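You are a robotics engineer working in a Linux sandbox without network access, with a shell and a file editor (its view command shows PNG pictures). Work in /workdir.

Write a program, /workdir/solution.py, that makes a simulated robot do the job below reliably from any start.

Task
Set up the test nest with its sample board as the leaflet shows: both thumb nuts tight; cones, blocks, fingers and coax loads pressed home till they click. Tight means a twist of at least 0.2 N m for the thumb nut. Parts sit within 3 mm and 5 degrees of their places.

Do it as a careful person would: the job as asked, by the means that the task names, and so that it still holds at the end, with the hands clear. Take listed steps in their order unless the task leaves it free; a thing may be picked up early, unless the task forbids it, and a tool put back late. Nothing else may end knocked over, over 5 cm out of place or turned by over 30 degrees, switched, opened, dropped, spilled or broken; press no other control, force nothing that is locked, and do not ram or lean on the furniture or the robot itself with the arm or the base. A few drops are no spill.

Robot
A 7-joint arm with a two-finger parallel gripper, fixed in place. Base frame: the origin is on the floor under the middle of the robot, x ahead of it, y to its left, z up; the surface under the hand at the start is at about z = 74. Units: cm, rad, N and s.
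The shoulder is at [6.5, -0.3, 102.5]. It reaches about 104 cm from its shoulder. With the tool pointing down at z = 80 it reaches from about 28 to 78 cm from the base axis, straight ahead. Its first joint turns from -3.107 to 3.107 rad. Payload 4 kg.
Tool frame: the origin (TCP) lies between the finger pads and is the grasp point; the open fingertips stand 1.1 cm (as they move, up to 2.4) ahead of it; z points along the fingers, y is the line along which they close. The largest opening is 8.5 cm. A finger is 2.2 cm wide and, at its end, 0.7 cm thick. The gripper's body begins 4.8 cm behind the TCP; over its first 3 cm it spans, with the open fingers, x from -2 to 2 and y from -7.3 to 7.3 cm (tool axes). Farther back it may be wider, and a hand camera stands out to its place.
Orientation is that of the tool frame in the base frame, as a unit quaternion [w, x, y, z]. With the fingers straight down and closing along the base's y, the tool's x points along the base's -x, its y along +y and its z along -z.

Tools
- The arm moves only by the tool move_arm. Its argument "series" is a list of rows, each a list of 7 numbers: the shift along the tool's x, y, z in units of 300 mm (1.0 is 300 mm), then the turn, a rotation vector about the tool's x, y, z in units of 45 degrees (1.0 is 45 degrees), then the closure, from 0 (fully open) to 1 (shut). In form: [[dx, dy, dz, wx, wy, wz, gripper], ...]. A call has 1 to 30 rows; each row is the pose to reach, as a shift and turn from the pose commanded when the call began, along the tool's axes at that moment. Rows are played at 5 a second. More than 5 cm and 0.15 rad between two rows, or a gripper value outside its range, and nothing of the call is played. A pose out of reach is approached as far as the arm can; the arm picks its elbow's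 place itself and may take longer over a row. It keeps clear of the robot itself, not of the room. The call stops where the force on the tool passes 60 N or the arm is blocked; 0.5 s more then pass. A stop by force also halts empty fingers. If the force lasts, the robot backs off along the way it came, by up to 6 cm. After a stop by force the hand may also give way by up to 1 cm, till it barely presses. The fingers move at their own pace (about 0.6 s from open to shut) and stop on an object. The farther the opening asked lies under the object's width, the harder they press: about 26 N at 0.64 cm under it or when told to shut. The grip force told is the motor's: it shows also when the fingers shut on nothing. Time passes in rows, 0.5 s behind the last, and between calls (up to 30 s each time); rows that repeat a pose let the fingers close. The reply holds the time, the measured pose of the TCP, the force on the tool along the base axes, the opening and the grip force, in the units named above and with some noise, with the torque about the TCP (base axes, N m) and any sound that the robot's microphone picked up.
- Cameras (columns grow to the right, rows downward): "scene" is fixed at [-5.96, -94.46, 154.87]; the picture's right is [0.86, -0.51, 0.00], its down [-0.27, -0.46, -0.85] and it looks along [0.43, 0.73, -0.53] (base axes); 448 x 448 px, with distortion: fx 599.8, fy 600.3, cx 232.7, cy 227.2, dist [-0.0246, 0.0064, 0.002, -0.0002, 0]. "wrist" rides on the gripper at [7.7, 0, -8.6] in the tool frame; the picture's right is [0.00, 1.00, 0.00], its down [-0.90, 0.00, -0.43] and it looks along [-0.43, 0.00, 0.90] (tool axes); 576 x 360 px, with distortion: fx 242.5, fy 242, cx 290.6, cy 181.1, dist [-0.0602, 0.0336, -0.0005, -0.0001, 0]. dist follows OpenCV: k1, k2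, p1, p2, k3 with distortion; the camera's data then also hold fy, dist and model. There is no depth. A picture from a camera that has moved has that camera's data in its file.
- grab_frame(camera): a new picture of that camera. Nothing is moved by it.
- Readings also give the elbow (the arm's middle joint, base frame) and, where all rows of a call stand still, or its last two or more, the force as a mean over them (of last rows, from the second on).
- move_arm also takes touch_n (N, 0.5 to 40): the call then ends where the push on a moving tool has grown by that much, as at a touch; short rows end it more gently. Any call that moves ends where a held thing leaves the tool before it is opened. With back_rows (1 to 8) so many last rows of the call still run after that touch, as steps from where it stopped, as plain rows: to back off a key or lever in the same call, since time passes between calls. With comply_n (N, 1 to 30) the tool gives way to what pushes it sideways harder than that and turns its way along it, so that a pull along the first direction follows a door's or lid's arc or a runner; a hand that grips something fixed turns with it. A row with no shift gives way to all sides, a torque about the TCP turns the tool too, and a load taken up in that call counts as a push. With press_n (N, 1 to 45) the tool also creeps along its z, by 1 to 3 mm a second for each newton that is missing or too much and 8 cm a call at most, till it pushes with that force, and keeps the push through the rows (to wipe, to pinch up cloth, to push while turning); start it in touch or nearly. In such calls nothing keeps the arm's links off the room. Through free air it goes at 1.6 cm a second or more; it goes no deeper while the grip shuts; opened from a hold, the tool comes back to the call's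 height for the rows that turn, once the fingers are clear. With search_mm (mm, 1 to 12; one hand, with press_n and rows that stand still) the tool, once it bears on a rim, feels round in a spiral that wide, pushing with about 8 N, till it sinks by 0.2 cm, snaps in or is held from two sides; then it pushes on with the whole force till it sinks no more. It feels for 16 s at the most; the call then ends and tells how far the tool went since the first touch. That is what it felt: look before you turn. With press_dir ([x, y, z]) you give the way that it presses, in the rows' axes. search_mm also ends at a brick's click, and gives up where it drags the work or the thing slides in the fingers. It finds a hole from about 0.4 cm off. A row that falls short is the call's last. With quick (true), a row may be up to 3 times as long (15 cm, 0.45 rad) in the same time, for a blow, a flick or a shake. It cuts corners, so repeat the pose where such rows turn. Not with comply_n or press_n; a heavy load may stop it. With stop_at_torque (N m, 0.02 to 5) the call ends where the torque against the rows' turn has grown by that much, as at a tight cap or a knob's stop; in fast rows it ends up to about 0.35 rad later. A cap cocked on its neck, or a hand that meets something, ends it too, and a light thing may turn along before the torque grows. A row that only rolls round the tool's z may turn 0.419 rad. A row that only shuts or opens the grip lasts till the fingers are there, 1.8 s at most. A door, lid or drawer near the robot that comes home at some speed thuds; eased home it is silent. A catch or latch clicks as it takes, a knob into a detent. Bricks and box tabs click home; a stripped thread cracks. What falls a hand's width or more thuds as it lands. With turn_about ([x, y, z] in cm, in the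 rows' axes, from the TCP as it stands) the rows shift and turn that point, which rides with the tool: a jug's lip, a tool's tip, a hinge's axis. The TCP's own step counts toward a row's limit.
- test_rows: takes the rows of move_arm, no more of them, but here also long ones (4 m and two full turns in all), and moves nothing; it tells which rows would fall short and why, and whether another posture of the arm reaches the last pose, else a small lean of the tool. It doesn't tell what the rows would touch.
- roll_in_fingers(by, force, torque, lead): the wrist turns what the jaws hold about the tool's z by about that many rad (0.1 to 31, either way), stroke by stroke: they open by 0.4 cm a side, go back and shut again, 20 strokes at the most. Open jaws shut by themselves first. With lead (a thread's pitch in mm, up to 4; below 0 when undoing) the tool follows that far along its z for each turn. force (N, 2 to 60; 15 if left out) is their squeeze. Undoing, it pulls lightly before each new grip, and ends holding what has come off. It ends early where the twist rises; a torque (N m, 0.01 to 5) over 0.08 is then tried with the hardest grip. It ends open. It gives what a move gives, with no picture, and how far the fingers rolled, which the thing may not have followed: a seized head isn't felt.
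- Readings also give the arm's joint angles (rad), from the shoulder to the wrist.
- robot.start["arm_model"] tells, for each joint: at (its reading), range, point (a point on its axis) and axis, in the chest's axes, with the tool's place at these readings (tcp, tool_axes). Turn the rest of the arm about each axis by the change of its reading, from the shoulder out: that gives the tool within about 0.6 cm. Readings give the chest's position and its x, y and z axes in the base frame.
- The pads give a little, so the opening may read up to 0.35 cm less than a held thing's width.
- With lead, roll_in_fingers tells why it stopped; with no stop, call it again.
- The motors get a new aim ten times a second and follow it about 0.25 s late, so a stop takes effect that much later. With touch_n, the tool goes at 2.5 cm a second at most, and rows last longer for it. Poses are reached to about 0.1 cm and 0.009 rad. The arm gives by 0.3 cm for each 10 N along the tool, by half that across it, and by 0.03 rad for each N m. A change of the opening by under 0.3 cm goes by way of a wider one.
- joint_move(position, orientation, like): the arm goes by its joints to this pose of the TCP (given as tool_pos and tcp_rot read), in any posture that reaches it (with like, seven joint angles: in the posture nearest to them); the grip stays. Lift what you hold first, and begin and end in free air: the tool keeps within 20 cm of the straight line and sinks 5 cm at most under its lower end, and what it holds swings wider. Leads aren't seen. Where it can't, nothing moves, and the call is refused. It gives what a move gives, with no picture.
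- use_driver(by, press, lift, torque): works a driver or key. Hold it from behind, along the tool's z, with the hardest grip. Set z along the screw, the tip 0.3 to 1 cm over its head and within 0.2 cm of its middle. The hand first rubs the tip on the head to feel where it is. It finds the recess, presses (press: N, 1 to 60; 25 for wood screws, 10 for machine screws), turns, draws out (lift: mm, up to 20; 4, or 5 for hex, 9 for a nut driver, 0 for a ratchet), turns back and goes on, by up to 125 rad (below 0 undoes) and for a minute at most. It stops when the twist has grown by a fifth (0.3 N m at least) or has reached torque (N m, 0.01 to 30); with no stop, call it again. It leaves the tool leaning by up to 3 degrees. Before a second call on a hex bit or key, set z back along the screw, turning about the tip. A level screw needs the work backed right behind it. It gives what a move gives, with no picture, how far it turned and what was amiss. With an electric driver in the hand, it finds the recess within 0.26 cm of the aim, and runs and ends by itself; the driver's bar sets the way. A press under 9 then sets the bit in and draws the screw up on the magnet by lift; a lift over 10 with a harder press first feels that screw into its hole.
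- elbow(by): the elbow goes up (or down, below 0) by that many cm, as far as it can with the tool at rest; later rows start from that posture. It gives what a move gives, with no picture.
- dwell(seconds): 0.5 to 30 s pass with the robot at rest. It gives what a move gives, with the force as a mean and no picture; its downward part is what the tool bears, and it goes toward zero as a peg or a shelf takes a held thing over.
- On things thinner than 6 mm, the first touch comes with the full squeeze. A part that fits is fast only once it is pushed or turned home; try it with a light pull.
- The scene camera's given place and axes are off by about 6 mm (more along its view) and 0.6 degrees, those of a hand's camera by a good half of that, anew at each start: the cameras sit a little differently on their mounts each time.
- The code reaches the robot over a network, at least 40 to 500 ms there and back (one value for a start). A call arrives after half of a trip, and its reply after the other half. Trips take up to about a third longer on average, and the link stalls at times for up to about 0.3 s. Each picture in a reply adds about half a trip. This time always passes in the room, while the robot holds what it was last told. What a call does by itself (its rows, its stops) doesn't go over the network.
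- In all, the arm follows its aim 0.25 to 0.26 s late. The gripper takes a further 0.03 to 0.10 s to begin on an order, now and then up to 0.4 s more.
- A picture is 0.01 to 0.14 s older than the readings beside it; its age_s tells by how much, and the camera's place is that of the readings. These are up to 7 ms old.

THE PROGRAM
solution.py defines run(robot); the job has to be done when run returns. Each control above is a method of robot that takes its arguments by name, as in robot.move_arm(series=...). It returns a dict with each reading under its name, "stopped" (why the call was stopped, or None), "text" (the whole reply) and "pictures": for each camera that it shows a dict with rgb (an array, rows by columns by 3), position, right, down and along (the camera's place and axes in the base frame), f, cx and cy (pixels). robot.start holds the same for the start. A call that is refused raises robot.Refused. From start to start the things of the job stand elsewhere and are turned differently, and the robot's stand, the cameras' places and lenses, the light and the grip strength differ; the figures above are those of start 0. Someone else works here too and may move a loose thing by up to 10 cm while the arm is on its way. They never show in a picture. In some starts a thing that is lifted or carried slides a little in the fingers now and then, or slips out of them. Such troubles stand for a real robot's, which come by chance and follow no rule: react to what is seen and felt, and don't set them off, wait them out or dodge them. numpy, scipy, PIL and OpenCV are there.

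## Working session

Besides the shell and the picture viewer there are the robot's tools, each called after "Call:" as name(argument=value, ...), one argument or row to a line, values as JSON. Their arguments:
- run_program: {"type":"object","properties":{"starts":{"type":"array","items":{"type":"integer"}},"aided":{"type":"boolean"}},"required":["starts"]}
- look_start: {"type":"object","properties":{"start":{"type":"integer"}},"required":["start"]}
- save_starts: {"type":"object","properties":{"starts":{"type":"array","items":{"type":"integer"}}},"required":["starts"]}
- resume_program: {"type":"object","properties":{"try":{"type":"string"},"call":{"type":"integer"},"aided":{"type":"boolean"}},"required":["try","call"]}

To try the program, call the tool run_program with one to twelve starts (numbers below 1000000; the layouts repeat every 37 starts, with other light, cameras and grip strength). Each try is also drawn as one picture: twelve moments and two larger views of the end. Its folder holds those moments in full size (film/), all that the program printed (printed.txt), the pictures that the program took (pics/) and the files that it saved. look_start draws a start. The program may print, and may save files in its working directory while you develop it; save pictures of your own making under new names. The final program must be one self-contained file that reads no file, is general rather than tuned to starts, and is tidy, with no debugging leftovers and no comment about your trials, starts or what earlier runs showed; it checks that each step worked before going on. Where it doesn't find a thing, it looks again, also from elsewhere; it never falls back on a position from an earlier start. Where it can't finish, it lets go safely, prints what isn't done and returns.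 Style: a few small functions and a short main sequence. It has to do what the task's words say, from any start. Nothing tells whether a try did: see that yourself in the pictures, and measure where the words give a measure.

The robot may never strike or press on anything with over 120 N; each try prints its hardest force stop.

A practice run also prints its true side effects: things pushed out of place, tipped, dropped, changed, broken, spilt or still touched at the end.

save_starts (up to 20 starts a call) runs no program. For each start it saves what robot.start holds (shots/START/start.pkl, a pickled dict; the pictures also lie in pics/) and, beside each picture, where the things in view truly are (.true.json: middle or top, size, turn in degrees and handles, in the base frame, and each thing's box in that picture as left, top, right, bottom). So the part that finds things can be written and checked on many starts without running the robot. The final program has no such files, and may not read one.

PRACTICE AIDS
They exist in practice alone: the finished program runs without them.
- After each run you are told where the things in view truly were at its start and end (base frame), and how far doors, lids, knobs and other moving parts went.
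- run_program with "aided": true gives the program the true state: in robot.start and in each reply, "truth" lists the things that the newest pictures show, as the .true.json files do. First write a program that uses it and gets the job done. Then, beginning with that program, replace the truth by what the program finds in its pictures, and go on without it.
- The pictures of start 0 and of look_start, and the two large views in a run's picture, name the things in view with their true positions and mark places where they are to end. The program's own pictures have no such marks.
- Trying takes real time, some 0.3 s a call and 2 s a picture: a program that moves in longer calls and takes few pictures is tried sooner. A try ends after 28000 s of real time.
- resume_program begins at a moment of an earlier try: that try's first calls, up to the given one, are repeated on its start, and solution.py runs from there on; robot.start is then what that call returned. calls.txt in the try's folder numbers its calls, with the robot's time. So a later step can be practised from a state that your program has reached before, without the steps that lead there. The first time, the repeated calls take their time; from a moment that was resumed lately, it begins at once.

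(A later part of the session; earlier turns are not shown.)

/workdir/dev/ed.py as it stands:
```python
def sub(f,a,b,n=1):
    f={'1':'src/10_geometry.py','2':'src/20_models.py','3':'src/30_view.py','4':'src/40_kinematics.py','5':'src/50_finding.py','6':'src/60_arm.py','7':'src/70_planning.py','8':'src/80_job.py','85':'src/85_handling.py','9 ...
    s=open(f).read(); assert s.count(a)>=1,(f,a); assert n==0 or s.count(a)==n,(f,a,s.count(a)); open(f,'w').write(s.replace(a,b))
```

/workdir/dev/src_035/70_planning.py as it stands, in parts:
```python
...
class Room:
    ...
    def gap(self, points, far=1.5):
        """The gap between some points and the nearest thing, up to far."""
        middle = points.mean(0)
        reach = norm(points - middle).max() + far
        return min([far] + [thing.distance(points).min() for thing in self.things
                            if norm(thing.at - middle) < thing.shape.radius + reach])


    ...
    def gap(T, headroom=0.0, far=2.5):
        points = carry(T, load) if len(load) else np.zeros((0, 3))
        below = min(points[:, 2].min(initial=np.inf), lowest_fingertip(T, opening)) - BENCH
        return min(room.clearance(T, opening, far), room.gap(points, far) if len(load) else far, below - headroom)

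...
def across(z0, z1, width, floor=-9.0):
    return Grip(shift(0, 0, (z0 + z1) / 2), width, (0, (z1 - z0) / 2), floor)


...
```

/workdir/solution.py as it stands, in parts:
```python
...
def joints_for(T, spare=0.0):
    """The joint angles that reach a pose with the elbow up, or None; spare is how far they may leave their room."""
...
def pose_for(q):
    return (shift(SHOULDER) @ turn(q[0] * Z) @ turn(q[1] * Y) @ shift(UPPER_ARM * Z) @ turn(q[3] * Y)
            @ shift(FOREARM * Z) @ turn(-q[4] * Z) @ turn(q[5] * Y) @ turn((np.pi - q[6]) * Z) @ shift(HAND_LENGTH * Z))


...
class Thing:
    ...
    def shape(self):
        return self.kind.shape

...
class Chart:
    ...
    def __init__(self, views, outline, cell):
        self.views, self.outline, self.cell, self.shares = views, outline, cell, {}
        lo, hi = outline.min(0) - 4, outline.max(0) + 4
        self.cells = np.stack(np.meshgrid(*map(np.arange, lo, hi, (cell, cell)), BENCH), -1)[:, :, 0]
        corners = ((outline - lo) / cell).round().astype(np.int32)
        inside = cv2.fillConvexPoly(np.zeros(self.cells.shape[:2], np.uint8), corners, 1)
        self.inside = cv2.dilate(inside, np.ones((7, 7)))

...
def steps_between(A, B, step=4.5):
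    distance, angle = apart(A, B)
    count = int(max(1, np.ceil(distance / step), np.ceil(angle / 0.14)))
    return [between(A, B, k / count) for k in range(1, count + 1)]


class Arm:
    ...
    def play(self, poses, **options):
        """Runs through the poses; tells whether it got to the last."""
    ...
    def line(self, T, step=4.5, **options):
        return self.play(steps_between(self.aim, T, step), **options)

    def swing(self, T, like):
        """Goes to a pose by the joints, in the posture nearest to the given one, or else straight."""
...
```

```bash
cd /workdir && sed -n 861,1300p solution.py
```

```text
    def retreat(self, by):
        """Draws the tool back along itself, as far as it can go."""
        self.line(backed(self.aim, by), 1.0)
        self.aim = self.pose

    def grip(self, opening):
        self.closure = float(np.clip(1 - opening / FULL_OPENING, 0, 1))
        self.play([self.aim] * 2)

    def look(self):
        """A picture from the hand camera, whose axes are told more finely than the tool's."""
        picture = self.robot.grab_frame(camera='wrist')['pictures']['wrist']
        tool = camera_pose(picture) @ inv(self.told_mount)
        tool[:3, 3] = self.pose[:3, 3]
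        fingers = [carry(tool, box_corners(part[None] + (-0.12, 0.12))) for part in hand_boxes(self.opening)[:8]]
        return View(picture, tool, self.mount).without(fingers)


# ---------------------------------------------------------------- room for the hand

COLUMN = Thing(Kind('robot', 0, Shape(rods=[rod(7, -5, 36)], step=1), [], []), shift(*SHOULDER[:2], BENCH))


class Room:
    """The things that the hand has to keep clear of, and the tool poses in which a grasp has come to nothing.

    Walls stand just beyond the bench's far side and its left end.
    """

    def __init__(self, things, outline, tried=()):
        self.things, self.outline, self.tried = [*things, COLUMN], outline, tried
        self.points = np.vstack([thing.skin for thing in self.things])
        middles = (outline + np.roll(outline, 1, 0)) / 2
        outward = unit(middles - outline.mean(0))
        far = outward[np.argmin(((middles - SHOULDER[:2]) * outward).sum(1))] * -1
        self.walls = np.array([far, (-far[1], far[0])]).T
        self.wall_places = (outline @ self.walls).max(0) + 1.5

    def clearance(self, T, opening, far=1.5):
        """The gap between the hand and the nearest thing, up to far."""
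        boxes = hand_boxes(opening)
        local = carry(inv(T), self.points[norm(self.points - carry(T, (0, 0, -14))) < 24 + far])
        gap = far
        for part in boxes[:8], boxes[8:]:
            near = local[((local > part[:, :, 0].min(0) - far) & (local < part[:, :, 1].max(0) + far)).all(1)]
            over = np.abs(near[:, None] - part.mean(2)) - (part[:, :, 1] - part[:, :, 0]) / 2
            gap = min(gap, (norm(np.maximum(over, 0)) + np.minimum(over.max(2), 0)).min(initial=far))
        tips, body = carry(T, box_corners(boxes[[0, 1, 4, 5]])), carry(T, box_corners(boxes[8:]))
        to_walls = (self.wall_places - body[:, :2] @ self.walls).min()
        return min(gap, self.gap(tips, far), body[:, 2].min() - BENCH, to_walls)

    def gap(self, points, far=1.5):
        """The gap between some points and the nearest thing, up to far."""
        middle = points.mean(0)
        reach = norm(points - middle).max() + far
        return min([far] + [thing.distance(points).min() for thing in self.things
                            if norm(thing.at - middle) < thing.shape.radius + reach])


def box_corners(boxes):
    return np.vstack([boxes[:, range(3), sides] for sides in itertools.product((0, 1), repeat=3)])


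def lowest_fingertip(T, opening):
    return carry(T, box_corners(hand_boxes(opening)[:8]))[:, 2].min()


def raised(T, z):
    """The joint angles for a pose lifted to a height, and drawn in or out as far as the arm needs; or None."""
    outward = unit((T[:3, 3] - SHOULDER) * (1, 1, 0))
    for radial in 0, -1, -2, 2, -4, 4, -7, 7, -11, -16, -22:
        q = joints_for(shift(radial * outward + (z - T[2, 3]) * Z) @ T, [0.05 * (radial == 0)] * 6 + [1])
        if q is not None:
            return q
    return None


def route(start, goal, room, opening, load=()):
    """Rows that lead up, across and down clear of all things.

    Load holds the points of a held thing; that is carried low, and climbs on its way where it can.
    """
    def gap(T, headroom=0.0, far=2.5):
        points = carry(T, load) if len(load) else np.zeros((0, 3))
        below = min(points[:, 2].min(initial=np.inf), lowest_fingertip(T, opening)) - BENCH
        return min(room.clearance(T, opening, far), room.gap(points, far) if len(load) else far, below - headroom)

    ends = min(gap(start), gap(goal)) - 0.1
    for lift, climb in itertools.product((0, 1.5, 3, 6, 9, 13, 18, 24, 31), (9, 6, 3, 0) if len(load) else (0,)):
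        height = max(start[2, 3], goal[2, 3]) + lift
        q0, q1 = raised(start, height - climb), raised(goal, height)
        if q0 is None or q1 is None or height - climb < start[2, 3]:
            continue
        A, B = pose_for(q0), pose_for(q1)
        count = int(max(np.abs(q1 - q0).max() / 0.13, apart(A, B)[0] / 4)) + 2
        while True:
            across = [pose_for(q) for q in np.linspace(q0, q1, count)]
            if all(len(steps_between(*pair)) == 1 for pair in itertools.pairwise(across)):
                break
            count += 1
        up, down = (steps_between(*leg) if apart(*leg)[0] > 0.01 else [] for leg in ((start, A), (B, goal)))
        needed = min(2.4, 0.4 * apart(start, goal)[0] + 8 * apart(start, goal)[1])
        headroom = 3.5 * (apart(start, goal)[0] > 12)
        if all(gap(T, headroom) > needed for T in across) and all(gap(T) > min(ends, 1) for T in up + down):
            return up, across[1:], down
    return None


# ---------------------------------------------------------------- ways to take a thing and to leave it

@dataclass(eq=False)
class Grip:
    """Two opposite faces or lines of a thing: the frame's y crosses them, half gives their extent in x and z.

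    The fingertips stay above floor; fits tells whether the thing can be put into its seat like that.
    """
    frame: np.ndarray
    width: float
    half: tuple
    floor: float = -9.0
    fits: bool = True


@dataclass(eq=False)
class Plan:
    """A grasp (the tool's pose in the thing's frame), and the thing's poses where it is taken and left."""
    grasp: np.ndarray
    width: float
    opening: float
    source: np.ndarray
    cost: float
    target: np.ndarray = None
    short: float = 0.0
    staging: bool = False
    failures: int = 0


def across(z0, z1, width, floor=-9.0):
    return Grip(shift(0, 0, (z0 + z1) / 2), width, (0, (z1 - z0) / 2), floor)


def endwise(z0, z1):
    return Grip(shift(0, 0, (z0 + z1) / 2) @ turn(HALF / 2 * X), z1 - z0, (0.05, 0.05), fits=False)


GRIPS = {CONE: [across(0.4, 2.7, 1.4, 0.35), across(1.3, 2.5, 1.4, 0.35), endwise(-1, 3.8)],
         BLOCK: [Grip(shift(0, 0, 1.5), 2.8, (0.9, 0.6), 0.85),
                 Grip(shift(0, 0, 1.06), 2.8, (0.7, 0.8), fits=False),
                 Grip(shift(0, 0, 1.06) @ SIDEWAYS, 1.8, (0.8, 0.8), fits=False),
                 replace(endwise(0, 2.6), half=(0.5, 0.9))],
         BOARD: [Grip(shift(-1.4, 0, 0.5) @ spin, 3.2, (0.8, 0.2), 0.24) for spin in (UPRIGHT, SIDEWAYS)],
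         SLEEVE: [across(2.5, 5, 2.18, 2.2), endwise(0, 5)],
         PLATE: [Grip(shift(x, 0, 0.4), 5.02, (0.8, 0.4), -0.5, x == 0) for x in (0, 3, 6)],
         NUT: [across(0.55, 1.5, 2.76, 0.3)],
         FINGER: [across(0, 1.37, 1.38, -1.2), endwise(-2.9, 1.37)],
         LOAD: [across(0.2, 1.05, 1.44, 0.15), replace(across(1.2, 2.33, 1.23), fits=False), endwise(0, 2.33)]}
OFFSETS = np.array(list(itertools.product(np.arange(-1.2, 1.21, 0.1), [0], np.arange(-0.3, 2.01, 0.05))))
CONTACT = np.array(list(itertools.product(np.linspace(-1, 1, 5), [0], np.linspace(-1, 1, 9))))
ANY_PITCH = range(-165, 181, 15)
FINGERTIP_GAP, RELEASE_GAP = 0.1, 0.35
# Tweaks of a grasp for tight places: a shift along the pads, a rise over the bench, a skew about the upright.
PLAIN = [(0, 0, 0)]
SHIFTED = [(-0.5, 0, 0), (0.5, 0, 0), (-0.8, 0, 0), (0.8, 0, 0), (0, 0.3, 0)]
SKEWED = [(side, rise, skew) for skew in (-0.25, 0.25, -0.5, 0.5) for side, rise, _ in PLAIN + SHIFTED[2:]]


def spins(kind):
    return [turn(angle * Z) for angle in np.arange(0, FULL - 1e-6, kind.period or FULL / 24)]


def is_steep(tool):
    return tool[2, 2] < -0.45 and abs(tool[2, 1]) < 0.45


def levelled(thing):
    """A thing's pose; a round one that does not stand is turned about its axis till its y is level."""
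    T = thing.pose
    return T if thing.kind.period or abs(T[2, 2]) > 0.97 else T @ turn(heading(T[2]) * Z)


def reachable(*poses):
    return all(joints_for(T) is not None for T in poses)


def seat_in_pads(grip, attitude, side, floors):
    """Shifts the tool till its pads cover a grip best; gives the grasp and the share that is covered.

    The fingertips stay above the floors, each an upward direction in the thing's frame and a height along it.
    """
    offsets = OFFSETS[np.abs(OFFSETS[:, 0] - side) < 0.05] if side else OFFSETS
    frame = grip.frame @ attitude
    tips = carry(frame, offsets[:, None] + [(a, b * (grip.width / 2 + 1.2), 0) for a, b in corners(1.1, 1)])
    offsets = offsets[np.all([(tips @ up).min(1) > height - 1e-6 for up, height in floors], 0)]
    if not len(offsets):
        return frame, 0.0
    x, _, z = np.moveaxis(CONTACT * (grip.half[0], 0, grip.half[1]) @ attitude[:3, :3] - offsets[:, None], 2, 0)
    cover = (np.clip((1.05 - np.abs(x)) / 0.25, 0, 1) * np.clip((-z - 0.05) / 0.25, 0, 1)).mean(1)
    best = np.argmax(cover - 0.08 * np.abs(offsets[:, 0]) - 0.03 * np.abs(offsets[:, 2] - 0.9))
    return frame @ shift(offsets[best] - fingertip(grip.width) * Z), cover[best]


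def floor_ahead(shape, grip, pointing, rest):
    """The floor that the fingertips will meet in the nest, or where the thing is put down in a given rest."""
    if rest is None or shape is BOARD:
        return Z, 0.25 if shape is FINGER and pointing[2] < -0.95 else grip.floor
    up = rest[2, :3]
    if abs(up[2]) < 0.5:
        up = -unit(pointing * (np.abs(up) if shape is BLOCK else (1, 1, 0)))
    return up, (shape.skin @ up).min() + FINGERTIP_GAP


def ways_to_take(thing, room, pitches, rest=None, tweaks=PLAIN):
    """Yields plans for taking a thing to its seat or to a rest, with the tool at one of these angles to its grip."""
    grips = [grip for grip in GRIPS[thing.shape] if grip.fits or rest is not None]
    pitches = [pitch for pitch in pitches if pitch >= 0 or thing.kind.period]
    for grip, spin, pitch, roll, (side, rise, skew) in itertools.product(
            grips, spins(thing.kind), np.radians(pitches), (0, HALF), tweaks):
        source = turn(skew * Z, carry(thing.pose, grip.frame[:3, 3])) @ levelled(thing) @ spin
        attitude = turn(pitch * Y) @ DOWN @ turn(roll * Z)
        tool, pointing = source @ grip.frame @ attitude, (grip.frame @ attitude)[:3, 2]
        if not is_steep(tool) or tool[2, 0] < -0.45:
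            continue
        ahead = floor_ahead(thing.shape, grip, pointing, rest)
        if pointing @ ahead[0] > -0.45 or joints_for(backed(tool, 1.5), 0.1) is None:
            continue
        bench = source[2, :3], BENCH + FINGERTIP_GAP + rise - source[2, 3]
        grasp, cover = seat_in_pads(grip, attitude, side, [bench, ahead])
        tool = source @ grasp
        if cover < (0.4 if rest is None else 0.25) or not reachable(tool, backed(tool, 6), lifted(tool, 2)):
            continue
        repeats = sum(np.less(apart(tool, T), (0.6, 0.5)).all() for T in room.tried)
        if repeats > 1:
            continue
        skin = carry(inv(tool), thing.skin)
        span = 2 * np.abs(skin[np.abs(skin[:, 0]) < 1.2, 1]).max() if skew else grip.width
        awkward = 2 * abs(skew) + 3 * abs(tool[2, 1]) * (abs(source[2, 2]) < 0.5) + 1.5 * (1 + tool[2, 2])
        awkward += 0.5 * (not thing.kind.period and not grip.fits) + 0.1 * abs(grip.frame[0, 3]) + repeats
        for gap in 0.55, 0.3:
            free = min(room.clearance(backed(tool, by), span + 2 * gap) for by in (0, 2, 6))
            if free > 0.12:
                cost = 1 - cover + 0.25 / free + 2 * (0.55 - gap) + awkward
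                yield Plan(grasp, grip.width, span + 2 * gap, source, cost)
                break


def ways_to_leave(plan, kind, goal, floor, stroke, room):
    """Yields (cost, target, short) for each way of bringing a held thing down to a goal over a given stroke."""
    opening = plan.width + 2 * RELEASE_GAP
    for spin in spins(kind):
        tool = goal @ spin @ plan.grasp
        if not is_steep(tool):
            continue
        short = max(0.0, floor + FINGERTIP_GAP - lowest_fingertip(tool, opening))
        tool = lifted(tool, short)
        if short < 1.4 and reachable(tool, lifted(tool, stroke + 2), backed(tool, 3)):
            free = min(room.clearance(lifted(tool, 0.15), plan.width),
                       *(room.clearance(T, opening) for T in (lifted(tool, 0.15), lifted(tool, 2), backed(tool, 2))))
            if free > 0.12:
                strain = np.abs(joints_for(tool)[[4, 6]]) @ (0.1, 0.05)
                yield 0.25 / free + 1.5 * (1 + tool[2, 2]) + short + strain, goal @ spin, short


def best_plan(takes, kind, goal, floor, stroke, room):
    """The cheapest of the plans that can also leave the thing at a goal, or None."""
    leaves, best = {}, None
    for plan in sorted(takes, key=lambda plan: plan.cost):
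        key = plan.grasp.round(2).tobytes()
        if key not in leaves and len(leaves) < 12:
            leaves[key] = list(ways_to_leave(plan, kind, goal, floor, stroke, room))
        first = joints_for(plan.source @ plan.grasp)
        for cost, target, short in leaves.get(key, ()):
            cost += plan.cost + 0.04 * abs(joints_for(lifted(target @ plan.grasp, short))[6] - first[6])
            if best is None or cost < best.cost:
                best = replace(plan, cost=cost, target=target, short=short)
    return best


@dataclass(eq=False)
class Seat:
    """Where a part belongs on its host, and how far above that it first meets the nest."""
    kind: Kind
    host: str
    pose: np.ndarray
    stroke: float


def plan_fitting(thing, seat, goal, room):
    """A plan that takes a thing straight to its seat, or None."""
    pitches = [0] if is_upright(thing.pose) else [] if thing.shape is NUT else [-45, -30, 30, 45]
    floor = goal[2, 3] if thing.shape is FINGER else BENCH
    for tweaks in [PLAIN] if thing.shape is NUT else [PLAIN, SHIFTED[:2]]:
        plan = best_plan(ways_to_take(thing, room, pitches, None, tweaks), thing.kind, goal, floor, seat.stroke, room)
        if plan and plan.cost < 5:
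            return plan
    return None


def free_spots(kind, room, near):
    """Places on the bench within easy reach that have room all round, the best first."""
    cells = np.array(list(itertools.product(*[np.arange(-70, 70, 3.0)] * 2, [0]))) + (*SHOULDER[:2], BENCH)
    reach = norm((cells - SHOULDER)[:, :2])
    cells = cells[(reach > 34) & (reach < 66)]
    edge = [within(room.outline, cell) for cell in cells]
    free = np.minimum(cKDTree(room.points[:, :2]).query(cells[:, :2])[0], edge) - kind.shape.radius
    worth = np.minimum(free, 8) - 0.04 * norm(cells - near) - 0.1 * np.abs(norm((cells - SHOULDER)[:, :2]) - 54)
    spots = []
    for k in np.argsort(-worth):
        if free[k] > 1.5 and len(spots) < 4 and all(norm(cells[k] - spot) > 10 for spot in spots):
            spots.append(cells[k])
    return spots


def stagings(thing, room, rest, spots, tweaks=PLAIN):
    """Yields plans that put a thing down in a given rest; one that lies is left pointing across the arm."""
    takes = list(ways_to_take(thing, room, ANY_PITCH, rest, tweaks))
    yaws = np.radians([100, -100, 125, -125, 75, -75] if thing.kind.period or abs(rest[2, 2]) < 0.5 else [0])
    for spot, yaw in itertools.product(spots if takes else (), yaws):
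        stage = shift(spot) @ turn((heading(spot - SHOULDER) + yaw) * Z) @ rest
        plan = best_plan(takes, thing.kind, stage, BENCH, 1, room)
        if plan and plan.short < 0.3:
            yield replace(plan, staging=True)


def plan_staging(thing, seat, goal, room):
    """A plan that puts a thing down where the next grasp can fit it, or at least turn it further upright; or None."""
    rests = [rest for rest in attitudes(thing.kind) if thing.shape not in (CONE, FINGER) or abs(rest[2, 2]) < 0.5]
    rests = rests[:1] + [rest for rest in rests[1:] if rest[2, 2] > thing.pose[2, 2] - 0.5]
    spots = free_spots(thing.kind, room, goal[:3, 3])
    for tweaks, rest in itertools.product((PLAIN, SHIFTED, SKEWED) if thing.kind.small else (PLAIN, SHIFTED), rests):
        for plan in stagings(thing, room, rest, spots, tweaks):
            staged = Thing(thing.kind, plan.target)
            onward = (stagings(staged, room, other, spots) for other in rests if other[2, 2] > rest[2, 2] + 0.5)
            if plan_fitting(staged, seat, goal, room) or any(itertools.chain(*onward)):
                return plan
    return None


def slides_for(thing, room):
    """The level shifts that bring a thing to a freer and handier place, the best first."""
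    skin, higher = thing.skin, cKDTree(room.points[room.points[:, 2] > thing.skin[:, 2].min() + 0.4])
    tight, slides = min(room.gap(skin + 0.3 * Z), 0) - 0.15, []
    for way in circle(0, 0, 0, 1, 0.26)[1]:
        for slide in np.arange(0.5, 8.1, 0.5)[:, None] * way:
            if (room.gap(skin + slide + 0.3 * Z) < tight
                    or within(room.outline, thing.at + slide) < min(3, within(room.outline, thing.at))):
                break
            remote = max(0, abs(norm((thing.at + slide - SHOULDER)[:2]) - 50) - 10)
            slides.append((min(higher.query(skin + slide)[0].min(), 3) + 0.1 * norm(slide) - 0.4 * remote, slide))
    return [slide for _, slide in sorted(slides, key=lambda pair: -pair[0])[:30] if norm(slide) > 0.9]


def plan_dragging(thing, room):
    """Where to lay the shut fingertips on a thing, and the slide that draws it to a handier place; or None."""
    def free(*poses):
        return reachable(*poses) and all(room.clearance(pose, 0) > 0.1 for pose in poses)

    top = np.r_[thing.at[:2], thing.skin[norm((thing.skin - thing.at)[:, :2]) < 1.5, 2].max()]
    touches = [shift(top) @ turn(yaw * Z) @ turn(-tilt * Y) @ DOWN @ shift(edge * (tilt > 0), 0, -fingertip(0))
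               @ turn(roll * Z) for tilt in (0, 0.3, 0.6, 0.9) for yaw in np.arange(0, FULL, FULL / 24)
               for roll, edge in ((0, 0.9), (HALF / 2, 0.6), (-HALF / 2, 0.6))]
    touches = [T for T in touches if free(T, lifted(T, 1.5), backed(lifted(T, 1.5), 3))]
    return next(((T, slide) for slide, T in itertools.product(slides_for(thing, room), touches)
                 if free(shift(slide / 2) @ T, shift(slide) @ T)), None)


# ---------------------------------------------------------------- the bench as it is known

def seats(name, places, z, stroke, host='base'):
    return [Seat(KINDS[name], host, shift(x, y, z), stroke) for x, y in places]


STEPS = [seats('cone', CONE_HOLES, DECK, 1.0),
         [seat for paint, x in POCKETS.items() for seat in seats(paint + ' block', [(x, 0)], DECK, 0.6)],
         seats('board', [(0, 0)], BOARD_SEAT, 1.1),
         seats('sleeve', POSTS, DECK, POST_TOP - DECK),
         seats('plate', [(0, 0)], PLATE_SEAT, POST_TOP - PLATE_SEAT),
         seats('nut', POSTS, PLATE_TOP, POST_TOP - PLATE_TOP),
         seats('finger', FINGER_HOLES, PLATE_TOP - PLATE_SEAT, 2.9, 'plate'),
         seats('load', JACKS, 3.65, 0.95)]
OVERHEAD = 105.0
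ARCS = [((40, 0.38, 0.5), (60, 0.4, 0.38)), ((52, 0.15, 0.4), (66, 0.55, 0.3))]
ALL_ROUND = [(-2.4, 0), (-1.2, 0.25), (0, 0), (1.2, 0.25), (2.4, 0), (0, 0.6)]
FROM_ABOVE = [(0, 0.35), (-1.1, 0.2), (1.1, 0.2), (0, 0.8), (-0.5, 0.6), (0.5, 0.6), (0, 0), (0, 1.1)]


def radial_pose(azimuth, radius, tilt, z=OVERHEAD):
    """The tool at a radius from the shoulder's axis, with the camera outward and the fingers tilted outward."""
    return shift(*SHOULDER[:2], 0) @ turn(azimuth * Z) @ shift(radius, 0, z) @ turn(-tilt * Y) @ DOWN


class Work:
    """The arm, what is known of the bench, and the thing in the hand."""

    def __init__(self, robot):
        self.arm, self.azimuths = Arm(robot), bench_azimuths(robot.start['pictures']['scene'])
        self.things, self.outline, self.tried = [], None, []
        self.held, self.plan, self.refits = None, None, 0

    def named(self, name):
        return next((thing for thing in self.things if thing.kind.name == name), None)

    def others(self, thing=None):
        return [other for other in self.things if other is not thing and other is not self.held]

    def room(self, thing=None):
        return Room(self.others(thing), self.outline, self.tried)

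    def lacking(self, kind):
        return kind.count - sum(thing.kind is kind for thing in self.things)

    def goal(self, seat):
        return self.named(seat.host).pose @ seat.pose

    def load(self):
        """The points of the held thing in the tool frame."""
        return carry(inv(self.plan.grasp), self.held.shape.skin) if self.held else np.zeros((0, 3))

    def look(self):
        view = self.arm.look()
        return view.without([carry(view.tool, self.load())], 3)

    def route(self, goal):
        return route(self.arm.aim, goal, self.room(), self.arm.opening, self.load()[::3])

    def travel(self, goal):
        """Takes the tool to a pose in free air."""
        arm, legs = self.arm, self.route(goal)
        if legs is None:
            raise Mishap('no way leads there')
        up, over, down = legs
        change = joints_for(over[-1], 1) - arm.joints
        if abs(change[2]) + 0.3 * abs(change[6]) < 0.45:
            arrived = arm.play(up + over + down)
        else:
            stops = np.linspace(-1, len(over) - 1, int(np.abs(change[:6]).max() / 0.8) + 2).round().astype(int)[1:]
            arrived = (arm.play(up) and all(arm.swing(over[k], joints_for(over[k], 1)) for k in stops)
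                       and arm.play(down))
        if not arrived:
            raise Mishap(f'the arm was stopped on its way ({arm.stopped})')
```

```bash
cd /workdir && sed -n 1301,1760p solution.py
```

```text
    def place(self, thing, pose):
        """Notes a thing's new pose; the parts that are fitted go with the base."""
        move = pose @ inv(thing.pose)
        for other in self.things:
            if other is thing or (other.done and thing.shape is BASE):
                other.pose = move @ other.pose


def bench_azimuths(picture):
    """The range of directions from the shoulder in which the scene camera shows the bench."""
    scene = View(picture, camera_pose(picture))
    pixels = np.argwhere(has_paint(scene.paints, 'bench'))[::7, ::-1]
    points = scene.on_level(pixels, BENCH) - SHOULDER
    return np.percentile(heading(points[norm(points[:, :2]) < 90].T), [1.5, 98.5])


def overview(work, arcs):
    """Pictures of the whole bench from arcs overhead, each given by its radius, tilt and step."""
    arm = work.arm
    ends = sorted(work.azimuths, key=lambda end: abs(end - heading(arm.pose[:3, 3] - SHOULDER)))
    poses = []
    for radius, tilt, step in arcs:
        poses += [radial_pose(azimuth, radius, tilt) for azimuth in spread(*ends, step)]
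        ends.reverse()
    if work.things:
        work.travel(poses[0])
    else:
        arm.line(lifted(arm.aim, max(0, OVERHEAD - arm.aim[2, 3])))
        arm.swing(poses[0], joints_for(poses[0], 0.2))
    views = []
    for pose in poses:
        arm.line(pose)
        views.append(work.look())
    return views


def views_round(work, point, distance, sides=FROM_ABOVE, count=3):
    """Pictures of a point from some of the given sides, each a yaw (0 has the camera outward) and a tilt."""
    views, room = [], work.room()
    for yaw, tilt in sides:
        attitude = turn((heading(point - SHOULDER) + yaw) * Z) @ turn(-tilt * Y) @ DOWN
        camera = attitude @ work.arm.mount
        poses = (shift(point - (distance + more) * camera[:3, 2] - camera[:3, 3]) @ attitude for more in (0, 4, 8))
        pose = next((T for T in poses if reachable(T) and room.clearance(T, work.arm.opening, 5) > 4), None)
        if len(views) < count and pose is not None and work.route(pose):
            work.travel(pose)
            views.append(work.look())
    return views


def find_nest(work, views):
    """Finds the nest's base and the leaflet, and sets the hand camera right by the base."""
    arm = work.arm
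    for guess in likeliest(KINDS['base'], 2, views, work.outline):
        arm.mount = calibrate(guess, views, arm.mount)
        base = settle(guess.kind, guess.pose, views, [])
        if base.score > SEEN:
            work.things = [base, *likeliest(KINDS['leaflet'], 1, views, work.outline)]
            views += views_round(work, base.at, 27, ALL_ROUND, 6)
            arm.mount = calibrate(base, views, arm.mount)


def survey(work):
    """Finds the things on the bench, from a second set of places if the first does not show them all."""
    views = []
    for arcs in ARCS:
        views += overview(work, arcs)
        work.outline = bench_outline(views)
        if not work.things:
            find_nest(work, views)
        for kind in filter(work.lacking, KINDS.values()) if work.things else ():
            work.things += search(kind, work.lacking(kind), views, work.outline, work.things)[:work.lacking(kind)]
        if not any(map(work.lacking, KINDS.values())):
            return
    if not work.things:
        raise Hopeless('the nest is not to be seen')


def seek(work, kind, near, others):
    """Looks for a thing round a place, then all over the bench, and makes sure from close by; gives it, or None."""
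    views, visited, found = [], [], []
    for arcs in [None] * (near is not None) + ARCS:
        views += overview(work, arcs) if arcs else views_round(work, near, 32)
        enough = SEEN_CLEARLY if kind.shape is SLEEVE and not arcs else SEEN_WELL if kind.small else SEEN
        for _ in range(4 * bool(views)):
            found = search(kind, 1, views, work.outline, others, fallen=True)[:3]
            fresh = [thing for thing in found if all(norm(thing.at - place) > 3 for place in visited)]
            if found and found[0] not in fresh and found[0].score > enough:
                return found[0]
            if not fresh:
                break
            visited.append(fresh[0].at)
            views += views_round(work, fresh[0].at, 21 + kind.shape.radius / 2, FROM_ABOVE[1:])
    return found[0] if found else None


def find_part(work, thing):
    """Looks for a part that is not where it was; it is struck off till it is found."""
    work.things.remove(thing)
    found = seek(work, thing.kind, np.r_[thing.at[:2], BENCH], work.others())
    work.things += [found] if found else []


def follow_nest(work):
    """Looks for the nest after it has been moved."""
    base = work.named('base')
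    found = seek(work, base.kind, base.at, [other for other in work.others(base) if not other.done])
    if not found:
        raise Hopeless('the nest is not to be seen')
    work.place(base, found.pose)


# ---------------------------------------------------------------- taking a part and putting it down

def confirm(work, thing, views, enough=SEEN):
    """Fits a thing anew in close pictures, of which several also show a lean; tells whether it is still there."""
    screens = screens_near(thing.at, work.others(thing))
    found = refit(thing.kind, [thing.pose], views, RESTING, screens)
    if len(views) > 1:
        leaning = refit(thing.kind, [thing.pose], views, ASKEW, screens)
        found = leaning if thing.askew or leaning.score > found.score + 0.1 else found
    if found.score > SEEN and not (thing.done and thing.shape is SLEEVE):
        work.place(thing, found.pose)
    return found.score > enough


def close_in(work, thing, plan):
    """Brings the open fingers round a thing, looking at it on the way; tells whether the plan still holds."""
    arm, planned = work.arm, thing.pose
    hold = inv(planned) @ plan.source @ plan.grasp
    arm.grip(plan.opening + 2)
    views = views_round(work, thing.at, 22, FROM_ABOVE[1:], 2) if thing.askew or thing.shape is BOARD else []
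    work.tried.append(planned @ hold)
    work.travel(backed(planned @ hold, 6))
    views.insert(0, work.look())
    there = confirm(work, thing, views)
    if there and thing.shape is BLOCK and abs(thing.pose[2, 2]) > 0.85:
        thing.pose = by_its_pins(thing.pose, views[:1])
    if there and np.greater(apart(planned @ hold, thing.pose @ hold), (0.8, 0.15)).any():
        return False
    if there:
        arm.grip(plan.opening)
        arm.home_in(backed(thing.pose @ hold, 4.5))
        there = arm.line(backed(thing.pose @ hold, 0.4), 0.5, touch_n=4) and confirm(work, thing, [work.look()], 0.15)
    if not there:
        arm.line(backed(planned @ hold, 6), 1.0)
        find_part(work, thing)
        return False
    arm.home_in(thing.pose @ hold)
    plan.source = thing.pose @ inv(planned) @ plan.source
    return True


def take(work, thing, plan):
    """Grips a thing and lifts it; tells whether it is in the hand."""
    arm = work.arm
    if not close_in(work, thing, plan):
        return False
    arm.grip(0)
    plan.grasp = plan.grasp @ shift((inv(plan.source @ plan.grasp) @ arm.pose)[:3, 3] * (1, 0, 1))
    work.held, work.plan = thing, plan
    if abs(arm.opening - plan.width) < 0.4 and arm.lift(2):
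        return True
    missed, thing.askew = abs(arm.opening - plan.width) > 0.4, True
    let_go(work)
    if missed:
        find_part(work, thing)
    return False


def let_go(work):
    """Opens the fingers a little and draws them back."""
    arm = work.arm
    work.held.pose = arm.pose @ inv(work.plan.grasp)
    arm.grip(max(work.plan.width, arm.opening) + 2 * RELEASE_GAP)
    work.held = None
    arm.retreat(3)


def check_hold(work):
    """Sees how the held thing sits in the fingers, and corrects the grasp if it has slid."""
    thing, plan = work.held, work.plan
    if work.arm.opening < 0.4:
        raise Mishap(f'the {thing.kind.name} has slipped out')
    view = work.arm.look()
    expected = view.tool @ inv(plan.grasp)
    seen, score = fit(thing.shape, expected, [view], IN_FINGERS, axes=view.tool[:3, :3])
    slide = norm(view.project(carry(seen, thing.shape.skin)) - view.project(carry(expected, thing.shape.skin))).max()
    if slide > 3 and score > 0.3:
        plan.grasp = inv(seen) @ view.tool


def put_down(work, target, stroke):
    """Lowers the held thing over a stroke till it is borne, and lets go."""
    arm, thing = work.arm, work.held
    work.travel(lifted(target @ work.plan.grasp, stroke + 1.5))
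    check_hold(work)
    arm.home_in(lifted(target @ work.plan.grasp, stroke))
    arm.bear(4, stroke + 0.5)
    let_go(work)
    thing.pose, thing.askew = target, False


def put_back(work):
    """Puts the held thing down where it was taken from."""
    put_down(work, work.plan.source, 3.3)


def loose(work, kind):
    """The parts of a kind that are still to be fitted, only those on the nest if any lie there."""
    if not any(thing.kind is kind and not thing.done for thing in work.things):
        found = seek(work, kind, None, work.others())
        if not found:
            raise Hopeless(f'no {kind.name} is to be seen')
        work.things.append(found)
    things = [thing for thing in work.things if thing.kind is kind and not thing.done]
    return [thing for thing in things if borne(thing.at, DECK, [work.named('base')])] or things


def stage(work, thing, plan):
    """Moves a thing to the open bench; one whose lie was in doubt is made out afresh there."""
    doubtful = thing.askew
    if take(work, thing, plan):
        put_down(work, plan.target, plan.short + 1)
        if doubtful:
            find_part(work, thing)


def drag(work, thing, T, slide):
    """Draws a thing from a tight or far place under the shut fingertips, and looks where it has come to lie."""
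    arm = work.arm
    arm.grip(0)
    work.travel(backed(lifted(T, 1.5), 3))
    arm.home_in(lifted(T, 1.5))
    arm.bear(4, 2.2)
    arm.press(4, 1 + 0.6 * norm(slide), slide, touch_n=10)
    arm.lift(1)
    arm.retreat(3)
    find_part(work, thing)


def fetch(work, seat):
    """Takes a part for a seat, or else moves one to where it can be taken; tells whether one is in the hand."""
    goal, things = work.goal(seat), loose(work, seat.kind)
    direct = [(thing, plan) for thing in things if (plan := plan_fitting(thing, seat, goal, work.room(thing)))]
    direct.sort(key=lambda pair: pair[1].cost)
    doubtful = direct and direct[0][0].askew and seat.kind.shape in (CONE, BLOCK, NUT)
    for thing in [direct[0][0]] if doubtful else [] if direct else things:
        if plan := plan_staging(thing, seat, goal, work.room(thing)):
            return stage(work, thing, plan)
    if direct:
        return take(work, *direct[0])
    for thing in things:
        if plan := plan_dragging(thing, work.room(thing)):
            return drag(work, thing, *plan)
    if things[0].score > SEEN_WELL:
        raise Hopeless(f'there is no way to take the {seat.kind.name}')
    return find_part(work, things[0])


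# ---------------------------------------------------------------- fitting a part

def line_up(work, seat):
    """Holds the part just over its seat, after a fresh look at both."""
    arm, plan, host = work.arm, work.plan, work.named(seat.host)
    target = inv(host.pose) @ plan.target
    hover = lifted(plan.target @ plan.grasp, seat.stroke + 1.5)
    views = views_round(work, host.at, 22, count=1) if hover[2, 0] < -0.3 else []
    there = bool(views) and confirm(work, host, views)
    work.travel(hover)
    check_hold(work)
    if not (there or confirm(work, host, [work.look()])):
        follow_nest(work)
        plan.target = host.pose @ target
        raise Mishap('the nest has been moved')
    plan.target = host.pose @ target
    if not arm.home_in(lifted(plan.target @ plan.grasp, seat.stroke + 0.3)):
        raise Mishap(f'the arm was stopped over the nest ({arm.stopped})')


def proud(work):
    """How far the held part stands above its seat."""
    return work.arm.pose[2, 3] - (work.plan.target @ work.plan.grasp)[2, 3]


def enter(work, seat):
    """Lowers the part into its seat with a light push, feeling for the way in if it bears on a rim."""
    arm, clicks = work.arm, work.arm.clicks
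    rim = seat.stroke - (0.45 if seat.kind.shape is NUT else 0.25)
    arm.bear(5, seat.stroke + 0.8)
    if arm.clicks == clicks and proud(work) > min(rim, 3):
        arm.press(8, 1.6, search_mm=5)
    if arm.clicks == clicks and (arm.opening < work.plan.width - 0.5 or proud(work) > rim):
        raise Mishap(f'the {seat.kind.name} did not go in')


def press_till_click(work, clicks, forces):
    """Pushes harder and harder till a click is heard, then eases off; tells whether it came."""
    arm = work.arm
    for force in forces:
        arm.press(force, 1.6)
        if arm.clicks > clicks:
            break
    arm.press(2, 1.2)
    return arm.clicks > clicks


def push_on_top(work, thing, clicks, forces=(20, 32, 44)):
    """Pushes on a part with the shut fingertips; tells whether it is home.

    That takes a click, or else the right height if the part has no catch or has been refitted twice in vain.
    """
    arm = work.arm
    top, along = carry(thing.pose, TOPS[thing.shape]) + fingertip(0) * Z, heading(work.named('base').pose[:, 0])
    poses = [shift(top) @ turn((along + k * HALF / 2) * Z) @ DOWN for k in range(4)]
    poses = [T for T in poses if reachable(T, lifted(T, 3)) and work.room(thing).clearance(T, 0) > -0.05]
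    if not poses:
        return False
    T = min(poses, key=lambda T: abs(joints_for(T)[6] - arm.joints[6]))
    arm.grip(0)
    work.travel(lifted(T, 3))
    arm.home_in(lifted(T, 2))
    arm.bear(5, 2.5)
    home = thing.shape in CLICKING and press_till_click(work, clicks, forces)
    if thing.shape not in CLICKING or work.refits > 1:
        home |= abs(arm.pose[2, 3] - T[2, 3]) < 0.2
    arm.retreat(3)
    return home


def tighten(work):
    """Runs the held nut down its post; tells whether it has taken the full twist."""
    arm = work.arm
    for _ in range(6):
        arm.note(arm.robot.roll_in_fingers(by=31, force=20, torque=NUT_TORQUE, lead=THREAD_PITCH_MM))
        arm.aim = arm.pose
        if arm.stopped:
            return 'torque asked' in arm.stopped
    return False


def fit_part(work, seat):
    """Fits the held part into its seat, and makes sure that it is home."""
    thing, plan, clicks = work.held, work.plan, work.arm.clicks
    line_up(work, seat)
    enter(work, seat)
    if thing.shape in CLICKING:
        home = plan.grasp[2, 2] < -0.95 and plan.short == 0 and press_till_click(work, clicks, (20,))
    else:
        home = tighten(work) if thing.shape is NUT else abs(proud(work)) < 0.2
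    let_go(work)
    thing.pose, thing.askew, thing.done = plan.target, False, True
    if thing.shape is SLEEVE:
        thing.done = confirm(work, thing, [work.look()], 0.2)
    elif thing.shape is NUT:
        thing.done = home and push_on_top(work, thing, clicks)
    else:
        thing.done = home or push_on_top(work, thing, clicks)
    if not thing.done:
        thing.askew, work.refits = True, work.refits + 1
        raise Mishap(f'the {seat.kind.name} did not go home')


def recover(work):
    """Draws the hand clear after a mishap; looks for a part that has slipped out, puts back one that will not go in."""
    arm, thing = work.arm, work.held
    arm.aim = arm.pose
    if not thing:
        arm.retreat(3 * (arm.pose[2, 3] < BENCH + 18))
        return
    arm.grip(0)
    if arm.opening < 0.4:
        let_go(work)
        find_part(work, thing)
        return
    work.plan.failures += 1
    arm.lift(2)
    if work.plan.failures > 2 or work.plan.staging:
        put_back(work)
        find_part(work, thing)


def fill(work, seat):
    """Gets a part into a seat, trying again after mishaps."""
    work.tried, work.refits, troubled = [], 0, False
    for _ in range(20):
        try:
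            if troubled:
                recover(work)
                troubled = False
            if work.held or fetch(work, seat):
                return fit_part(work, seat)
        except (Mishap, work.arm.robot.Refused) as mishap:
            troubled = True
    raise Hopeless(f'the {seat.kind.name} could not be fitted')


def secure(work):
    """Presses the fitted parts again, the nearest first, while a click is lacking; tells whether all are fast."""
    arm, fitted = work.arm, [thing for thing in work.things if thing.done and thing.shape in CLICKING]
    for thing in sorted(fitted, key=lambda thing: norm(thing.at - arm.pose[:3, 3])):
        try:
            if arm.clicks - arm.pops < len(fitted):
                push_on_top(work, thing, arm.clicks, (20,))
        except (Mishap, arm.robot.Refused):
            recover(work)
    fast = arm.clicks - arm.pops >= len(fitted)
    arm.clicks, arm.pops = len(fitted), 0
    return fast


def stand_clear(work):
    """Puts back what is still held, and raises the hand well over the bench."""
    arm = work.arm
    arm.aim = arm.pose
    try:
        if work.held:
            put_back(work)
    except (Mishap, arm.robot.Refused):
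        arm.bear(4, arm.pose[2, 3] - BENCH)
        let_go(work)
    arm.line(lifted(arm.aim, max(0, OVERHEAD - arm.aim[2, 3])), 2.0)


# ---------------------------------------------------------------- the job

def run(robot):
    work, todo, fast = Work(robot), list(itertools.chain(*STEPS)), True
    try:
        survey(work)
        while todo:
            fill(work, todo[0])
            todo.pop(0)
            fast &= secure(work)
        print('The test nest is set up.' if fast else 'All parts are in place, but not all have clicked home.')
    except Exception as trouble:
        print(f'Stopped, since {trouble}. Not fitted:', ', '.join(seat.kind.name for seat in todo))
    stand_clear(work)
```

```bash
cd /workdir && grep -n "mishap" src/*.py && grep -n "log(\|trace(\|keep(\|state(" src/60_arm.py src/80_job.py | head -20 && grep -n "def travel" -A22 src/80_job.py && grep -n "def swing" -A12 src/60_arm.py && grep -n -i "refus" runs/032_start611/log.txt runs/032_start611/trace.txt runs/032_start611/calls.txt | head; grep -il "refus" runs/03[12]_*/{log,trace,calls}.txt
```

```text
src/85_handling.py:272:    """Draws the hand clear after a mishap; looks for a part that has slipped out, puts back one that will not go in."""
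src/85_handling.py:291:    """Gets a part into a seat, trying again after mishaps."""
src/85_handling.py:300:        except (Mishap, work.arm.robot.Refused) as mishap:
src/85_handling.py:301:            log('MISHAP', mishap, clock(work.arm), work.arm.pose[:3, 3], work.arm.opening)
src/85_handling.py:302:            keep('mishap', [work.arm.look()], work.things)
src/60_arm.py:43:        trace(self)
src/60_arm.py:66:            log('  note refused', self.joints, like)
src/80_job.py:150:        log('survey', len(views), work.arm.mount[:3, 3], min((round(t.score, 2), t.kind.name) for t in work.things), [k.name for k in KINDS.values() if work.lacking(k)], time.process_time())
src/80_job.py:151:        keep('survey', views, work.things)
src/80_job.py:166:            log('  seek', kind.name, len(views), [(t.score, t.at, t.pose[2, 2], t.askew) for t in found], time.process_time(), truth(kind))
src/80_job.py:167:            keep('seek', views, work.things + found[:1])
62:    def travel(self, goal):
63-        """Takes the tool to a pose in free air."""
64-        arm, legs = self.arm, self.route(goal)
65-        if legs is None:
66-            raise Mishap('no way leads there')
67-        up, over, down = legs
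68-        change = joints_for(over[-1], 1) - arm.joints
69-        if abs(change[2]) + 0.3 * abs(change[6]) < 0.45:
70-            arrived = arm.play(up + over + down)
71-        else:
72-            stops = np.linspace(-1, len(over) - 1, int(np.abs(change[:6]).max() / 0.8) + 2).round().astype(int)[1:]
73-            arrived = (arm.play(up) and all(arm.swing(over[k], joints_for(over[k], 1)) for k in stops)
74-                       and arm.play(down))
75-        if not arrived:
76-            raise Mishap(f'the arm was stopped on its way ({arm.stopped})')
77-
78-    def place(self, thing, pose):
79-        """Notes a thing's new pose; the parts that are fitted go with the base."""
80-        move = pose @ inv(thing.pose)
81-        for other in self.things:
82-            if other is thing or (other.done and thing.shape is BASE):
83-                other.pose = move @ other.pose
84-
60:    def swing(self, T, like):
61-        """Goes to a pose by the joints, in the posture nearest to the given one, or else straight."""
62-        x, y, z, w = Rotation.from_matrix(T[:3, :3]).as_quat()
63-        try:
64-            self.note(self.robot.joint_move(position=T[:3, 3].tolist(), orientation=[w, x, y, z], like=like.tolist()))
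65-        except self.robot.Refused:
66-            log('  note refused', self.joints, like)
67-            return self.line(T)
68-        self.aim = self.pose if self.stopped else T
69-        return not self.stopped
70-
71-    def home_in(self, T):
72-        """Goes to a nearby pose in free air, free of the drift that relative moves leave."""
runs/032_start611/log.txt:274:  note refused [ 0.45  1.04 -0.03  0.8   0.22  1.11  2.32] [ 0.27  0.92  0.    1.06 -0.26  1.24 -1.18]
runs/032_start611/log.txt
```

```bash
cd /workdir && grep -c "note refused" runs/*/log.txt 2>/dev/null | grep -v ":0"; grep -h "note refused" runs/*/log.txt | head; sed -n 268,290p runs/032_start611/log.txt | cut -c1-220
```

```text
runs/028_start116/log.txt:1
runs/032_start611/log.txt:1
  note refused [-0.24  0.68 -0.03  1.45  0.4   0.92  1.77] [ 0.12  0.86  0.    0.96 -0.25  1.41 -1.23]
  note refused [ 0.45  1.04 -0.03  0.8   0.22  1.11  2.32] [ 0.27  0.92  0.    1.06 -0.26  1.24 -1.18]
finger staging 0.87 0.00 up -0.00 0.00 t=1227.0 39.41
  see finger 1 0.81 [-0.   -0.04 -0.  ] 0.16
  [089_see]
  see finger 1 0.71 [ 0.07 -0.03 -0.  ] 0.78
  [090_see]
  gripped 1.40 1.38 [-0.   -0.01  0.  ] [-0.4 -0.4 -0.3]
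  note refused [ 0.45  1.04 -0.03  0.8   0.22  1.11  2.32] [ 0.27  0.92  0.    1.06 -0.26  1.24 -1.18]
MISHAP the arm was stopped on its way (out of reach) t=1257.7 [67.5  25.38 85.25] 1.40
  [091_mishap]
  hold 0.80 1.68 [ 0.08  0.02 -0.07] [-0.01  1.73 -0.03] 1.40
  [092_hold]
  put [ 0.06  0.06 -0.02] [ 0.6 -0.4  4.7]
  seek finger 3 [(0.7331353794190977, array([71.99, 27.39, 74.69]), np.float64(3.310809567802561e-10), False)] 40.85 ('TRUE', [])
  [093_seek]
  seek finger 6 [(0.7252567848290083, array([71.99, 27.4 , 74.69]), np.float64(1.1558468458432637e-09), False)] 42.14 ('TRUE', [])
  [094_seek]
finger staging 0.40 0.00 up 0.00 0.00 t=1340.1 42.95
  see finger 1 0.74 [-0.01  0.03 -0.  ] 0.33
  [095_see]
  see finger 1 0.74 [0.01 0.09 0.  ] 0.23
  [096_see]
  gripped 1.31 1.38 [0. 0. 0.] [ 0.1 -0.1  0.3]
  hold 0.75 0.96 [ 0.01  0.04 -0.04] [-0.    0.18  0.1 ] 1.31
```

```bash
cd /workdir && python3 - <<'E'
exec(open('dev/ed.py').read())
sub('6','''    def swing(self, T, like):
        """Goes to a pose by the joints, in the posture nearest to the given one, or else straight."""''','''    def swing(self, T, like, way=()):
        """Goes to a pose by the joints, in the posture nearest to the given one; failing that, by a way or straight."""''')
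sub('6','''            return self.line(T)
        self.aim''','''            return self.play(way or steps_between(self.aim, T))
        self.aim''')
sub('8','''            stops = np.linspace(-1, len(over) - 1, int(np.abs(change[:6]).max() / 0.8) + 2).round().astype(int)[1:]
            arrived = (arm.play(up) and all(arm.swing(over[k], joints_for(over[k], 1)) for k in stops)
                       and arm.play(down))''','''            stops = np.linspace(0, len(over), int(np.abs(change[:6]).max() / 0.8) + 2).round().astype(int)
            ways = [over[a:b] for a, b in itertools.pairwise(stops) if a < b]
            arrived = (arm.play(up) and all(arm.swing(way[-1], joints_for(way[-1], 1), way) for way in ways)
                       and arm.play(down))''')
sub('85','''        except (Mishap, work.arm.robot.Refused) as mishap:
            log('MISHAP', mishap, clock''','''        except (Mishap, work.arm.robot.Refused):
            log('MISHAP', __import__('sys').exc_info()[1], clock''')
sub('5','''        corners = ((outline - lo) / cell).round().astype(np.int32)
        inside = cv2.fillConvexPoly(np.zeros(self.cells.shape[:2], np.uint8), corners, 1)''','''        polygon = ((outline - lo) / cell).round().astype(np.int32)
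        inside = cv2.fillConvexPoly(np.zeros(self.cells.shape[:2], np.uint8), polygon, 1)''')
sub('7','''            across = [pose_for(q) for q in np.linspace(q0, q1, count)]
            if all(len(steps_between(*pair)) == 1 for pair in itertools.pairwise(across)):''','''            over = [pose_for(q) for q in np.linspace(q0, q1, count)]
            if all(len(steps_between(*pair)) == 1 for pair in itertools.pairwise(over)):''')
sub('7','''for T in across) and all(gap(T) > min(ends, 1) for T in up + down):
            return up, across[1:], down''','''for T in over) and all(gap(T) > min(ends, 1) for T in up + down):
            return up, over[1:], down''')
E
grep -n "across" src/70_planning.py; dev/final.sh && awk 'length>120 {print FILENAME": "FNR}' solution.py; python3 - <<'E'
import ast,re
s=open('/workdir/solution.py').read()
t=ast.parse(s)
names=set()
for n in ast.walk(t):
    if isinstance(n,(ast.FunctionDef,ast.ClassDef)): names.add(n.name)
for n in t.body:
    if isinstance(n,ast.Assign):
        for x in ast.walk(n):
            if isinstance(x,ast.Name) and isinstance(x.ctx,ast.Store): names.add(x.id)
print([k for k in names if len(re.findall(r'\b'+k+r'\b',s))<2])
import builtins
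stored={x.id for x in ast.walk(t) if isinstance(x,ast.Name) and isinstance(x.ctx,ast.Store)}|names|{a.arg for a in ast.walk(t) if isinstance(a,ast.arg)}|set(dir(builtins))|{'copy','itertools','dataclass','replace','cv2','np','cKDTree','Rotation','trouble'}
print({x.id for x in ast.walk(t) if isinstance(x,ast.Name)}-stored)
E
grep -n "open(\|truth\|time\.\|print(" solution.py
```

```text
63:    """Rows that lead up, across and down clear of all things.
122:def across(z0, z1, width, floor=-9.0):
130:GRIPS = {CONE: [across(0.4, 2.7, 1.4, 0.35), across(1.3, 2.5, 1.4, 0.35), endwise(-1, 3.8)],
136:         SLEEVE: [across(2.5, 5, 2.18, 2.2), endwise(0, 5)],
138:         NUT: [across(0.55, 1.5, 2.76, 0.3)],
139:         FINGER: [across(0, 1.37, 1.38, -1.2), endwise(-2.9, 1.37)],
140:         LOAD: [across(0.2, 1.05, 1.44, 0.15), replace(across(1.2, 2.33, 1.23), fits=False), endwise(0, 2.33)]}
298:    """Yields plans that put a thing down in a given rest; one that lies is left pointing across the arm."""
1740 solution.py
['run']
set()
1737:        print('The test nest is set up.' if fast else 'All parts are in place, but not all have clicked home.')
1739:        print(f'Stopped, since {trouble}. Not fitted:', ', '.join(seat.kind.name for seat in todo))
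```

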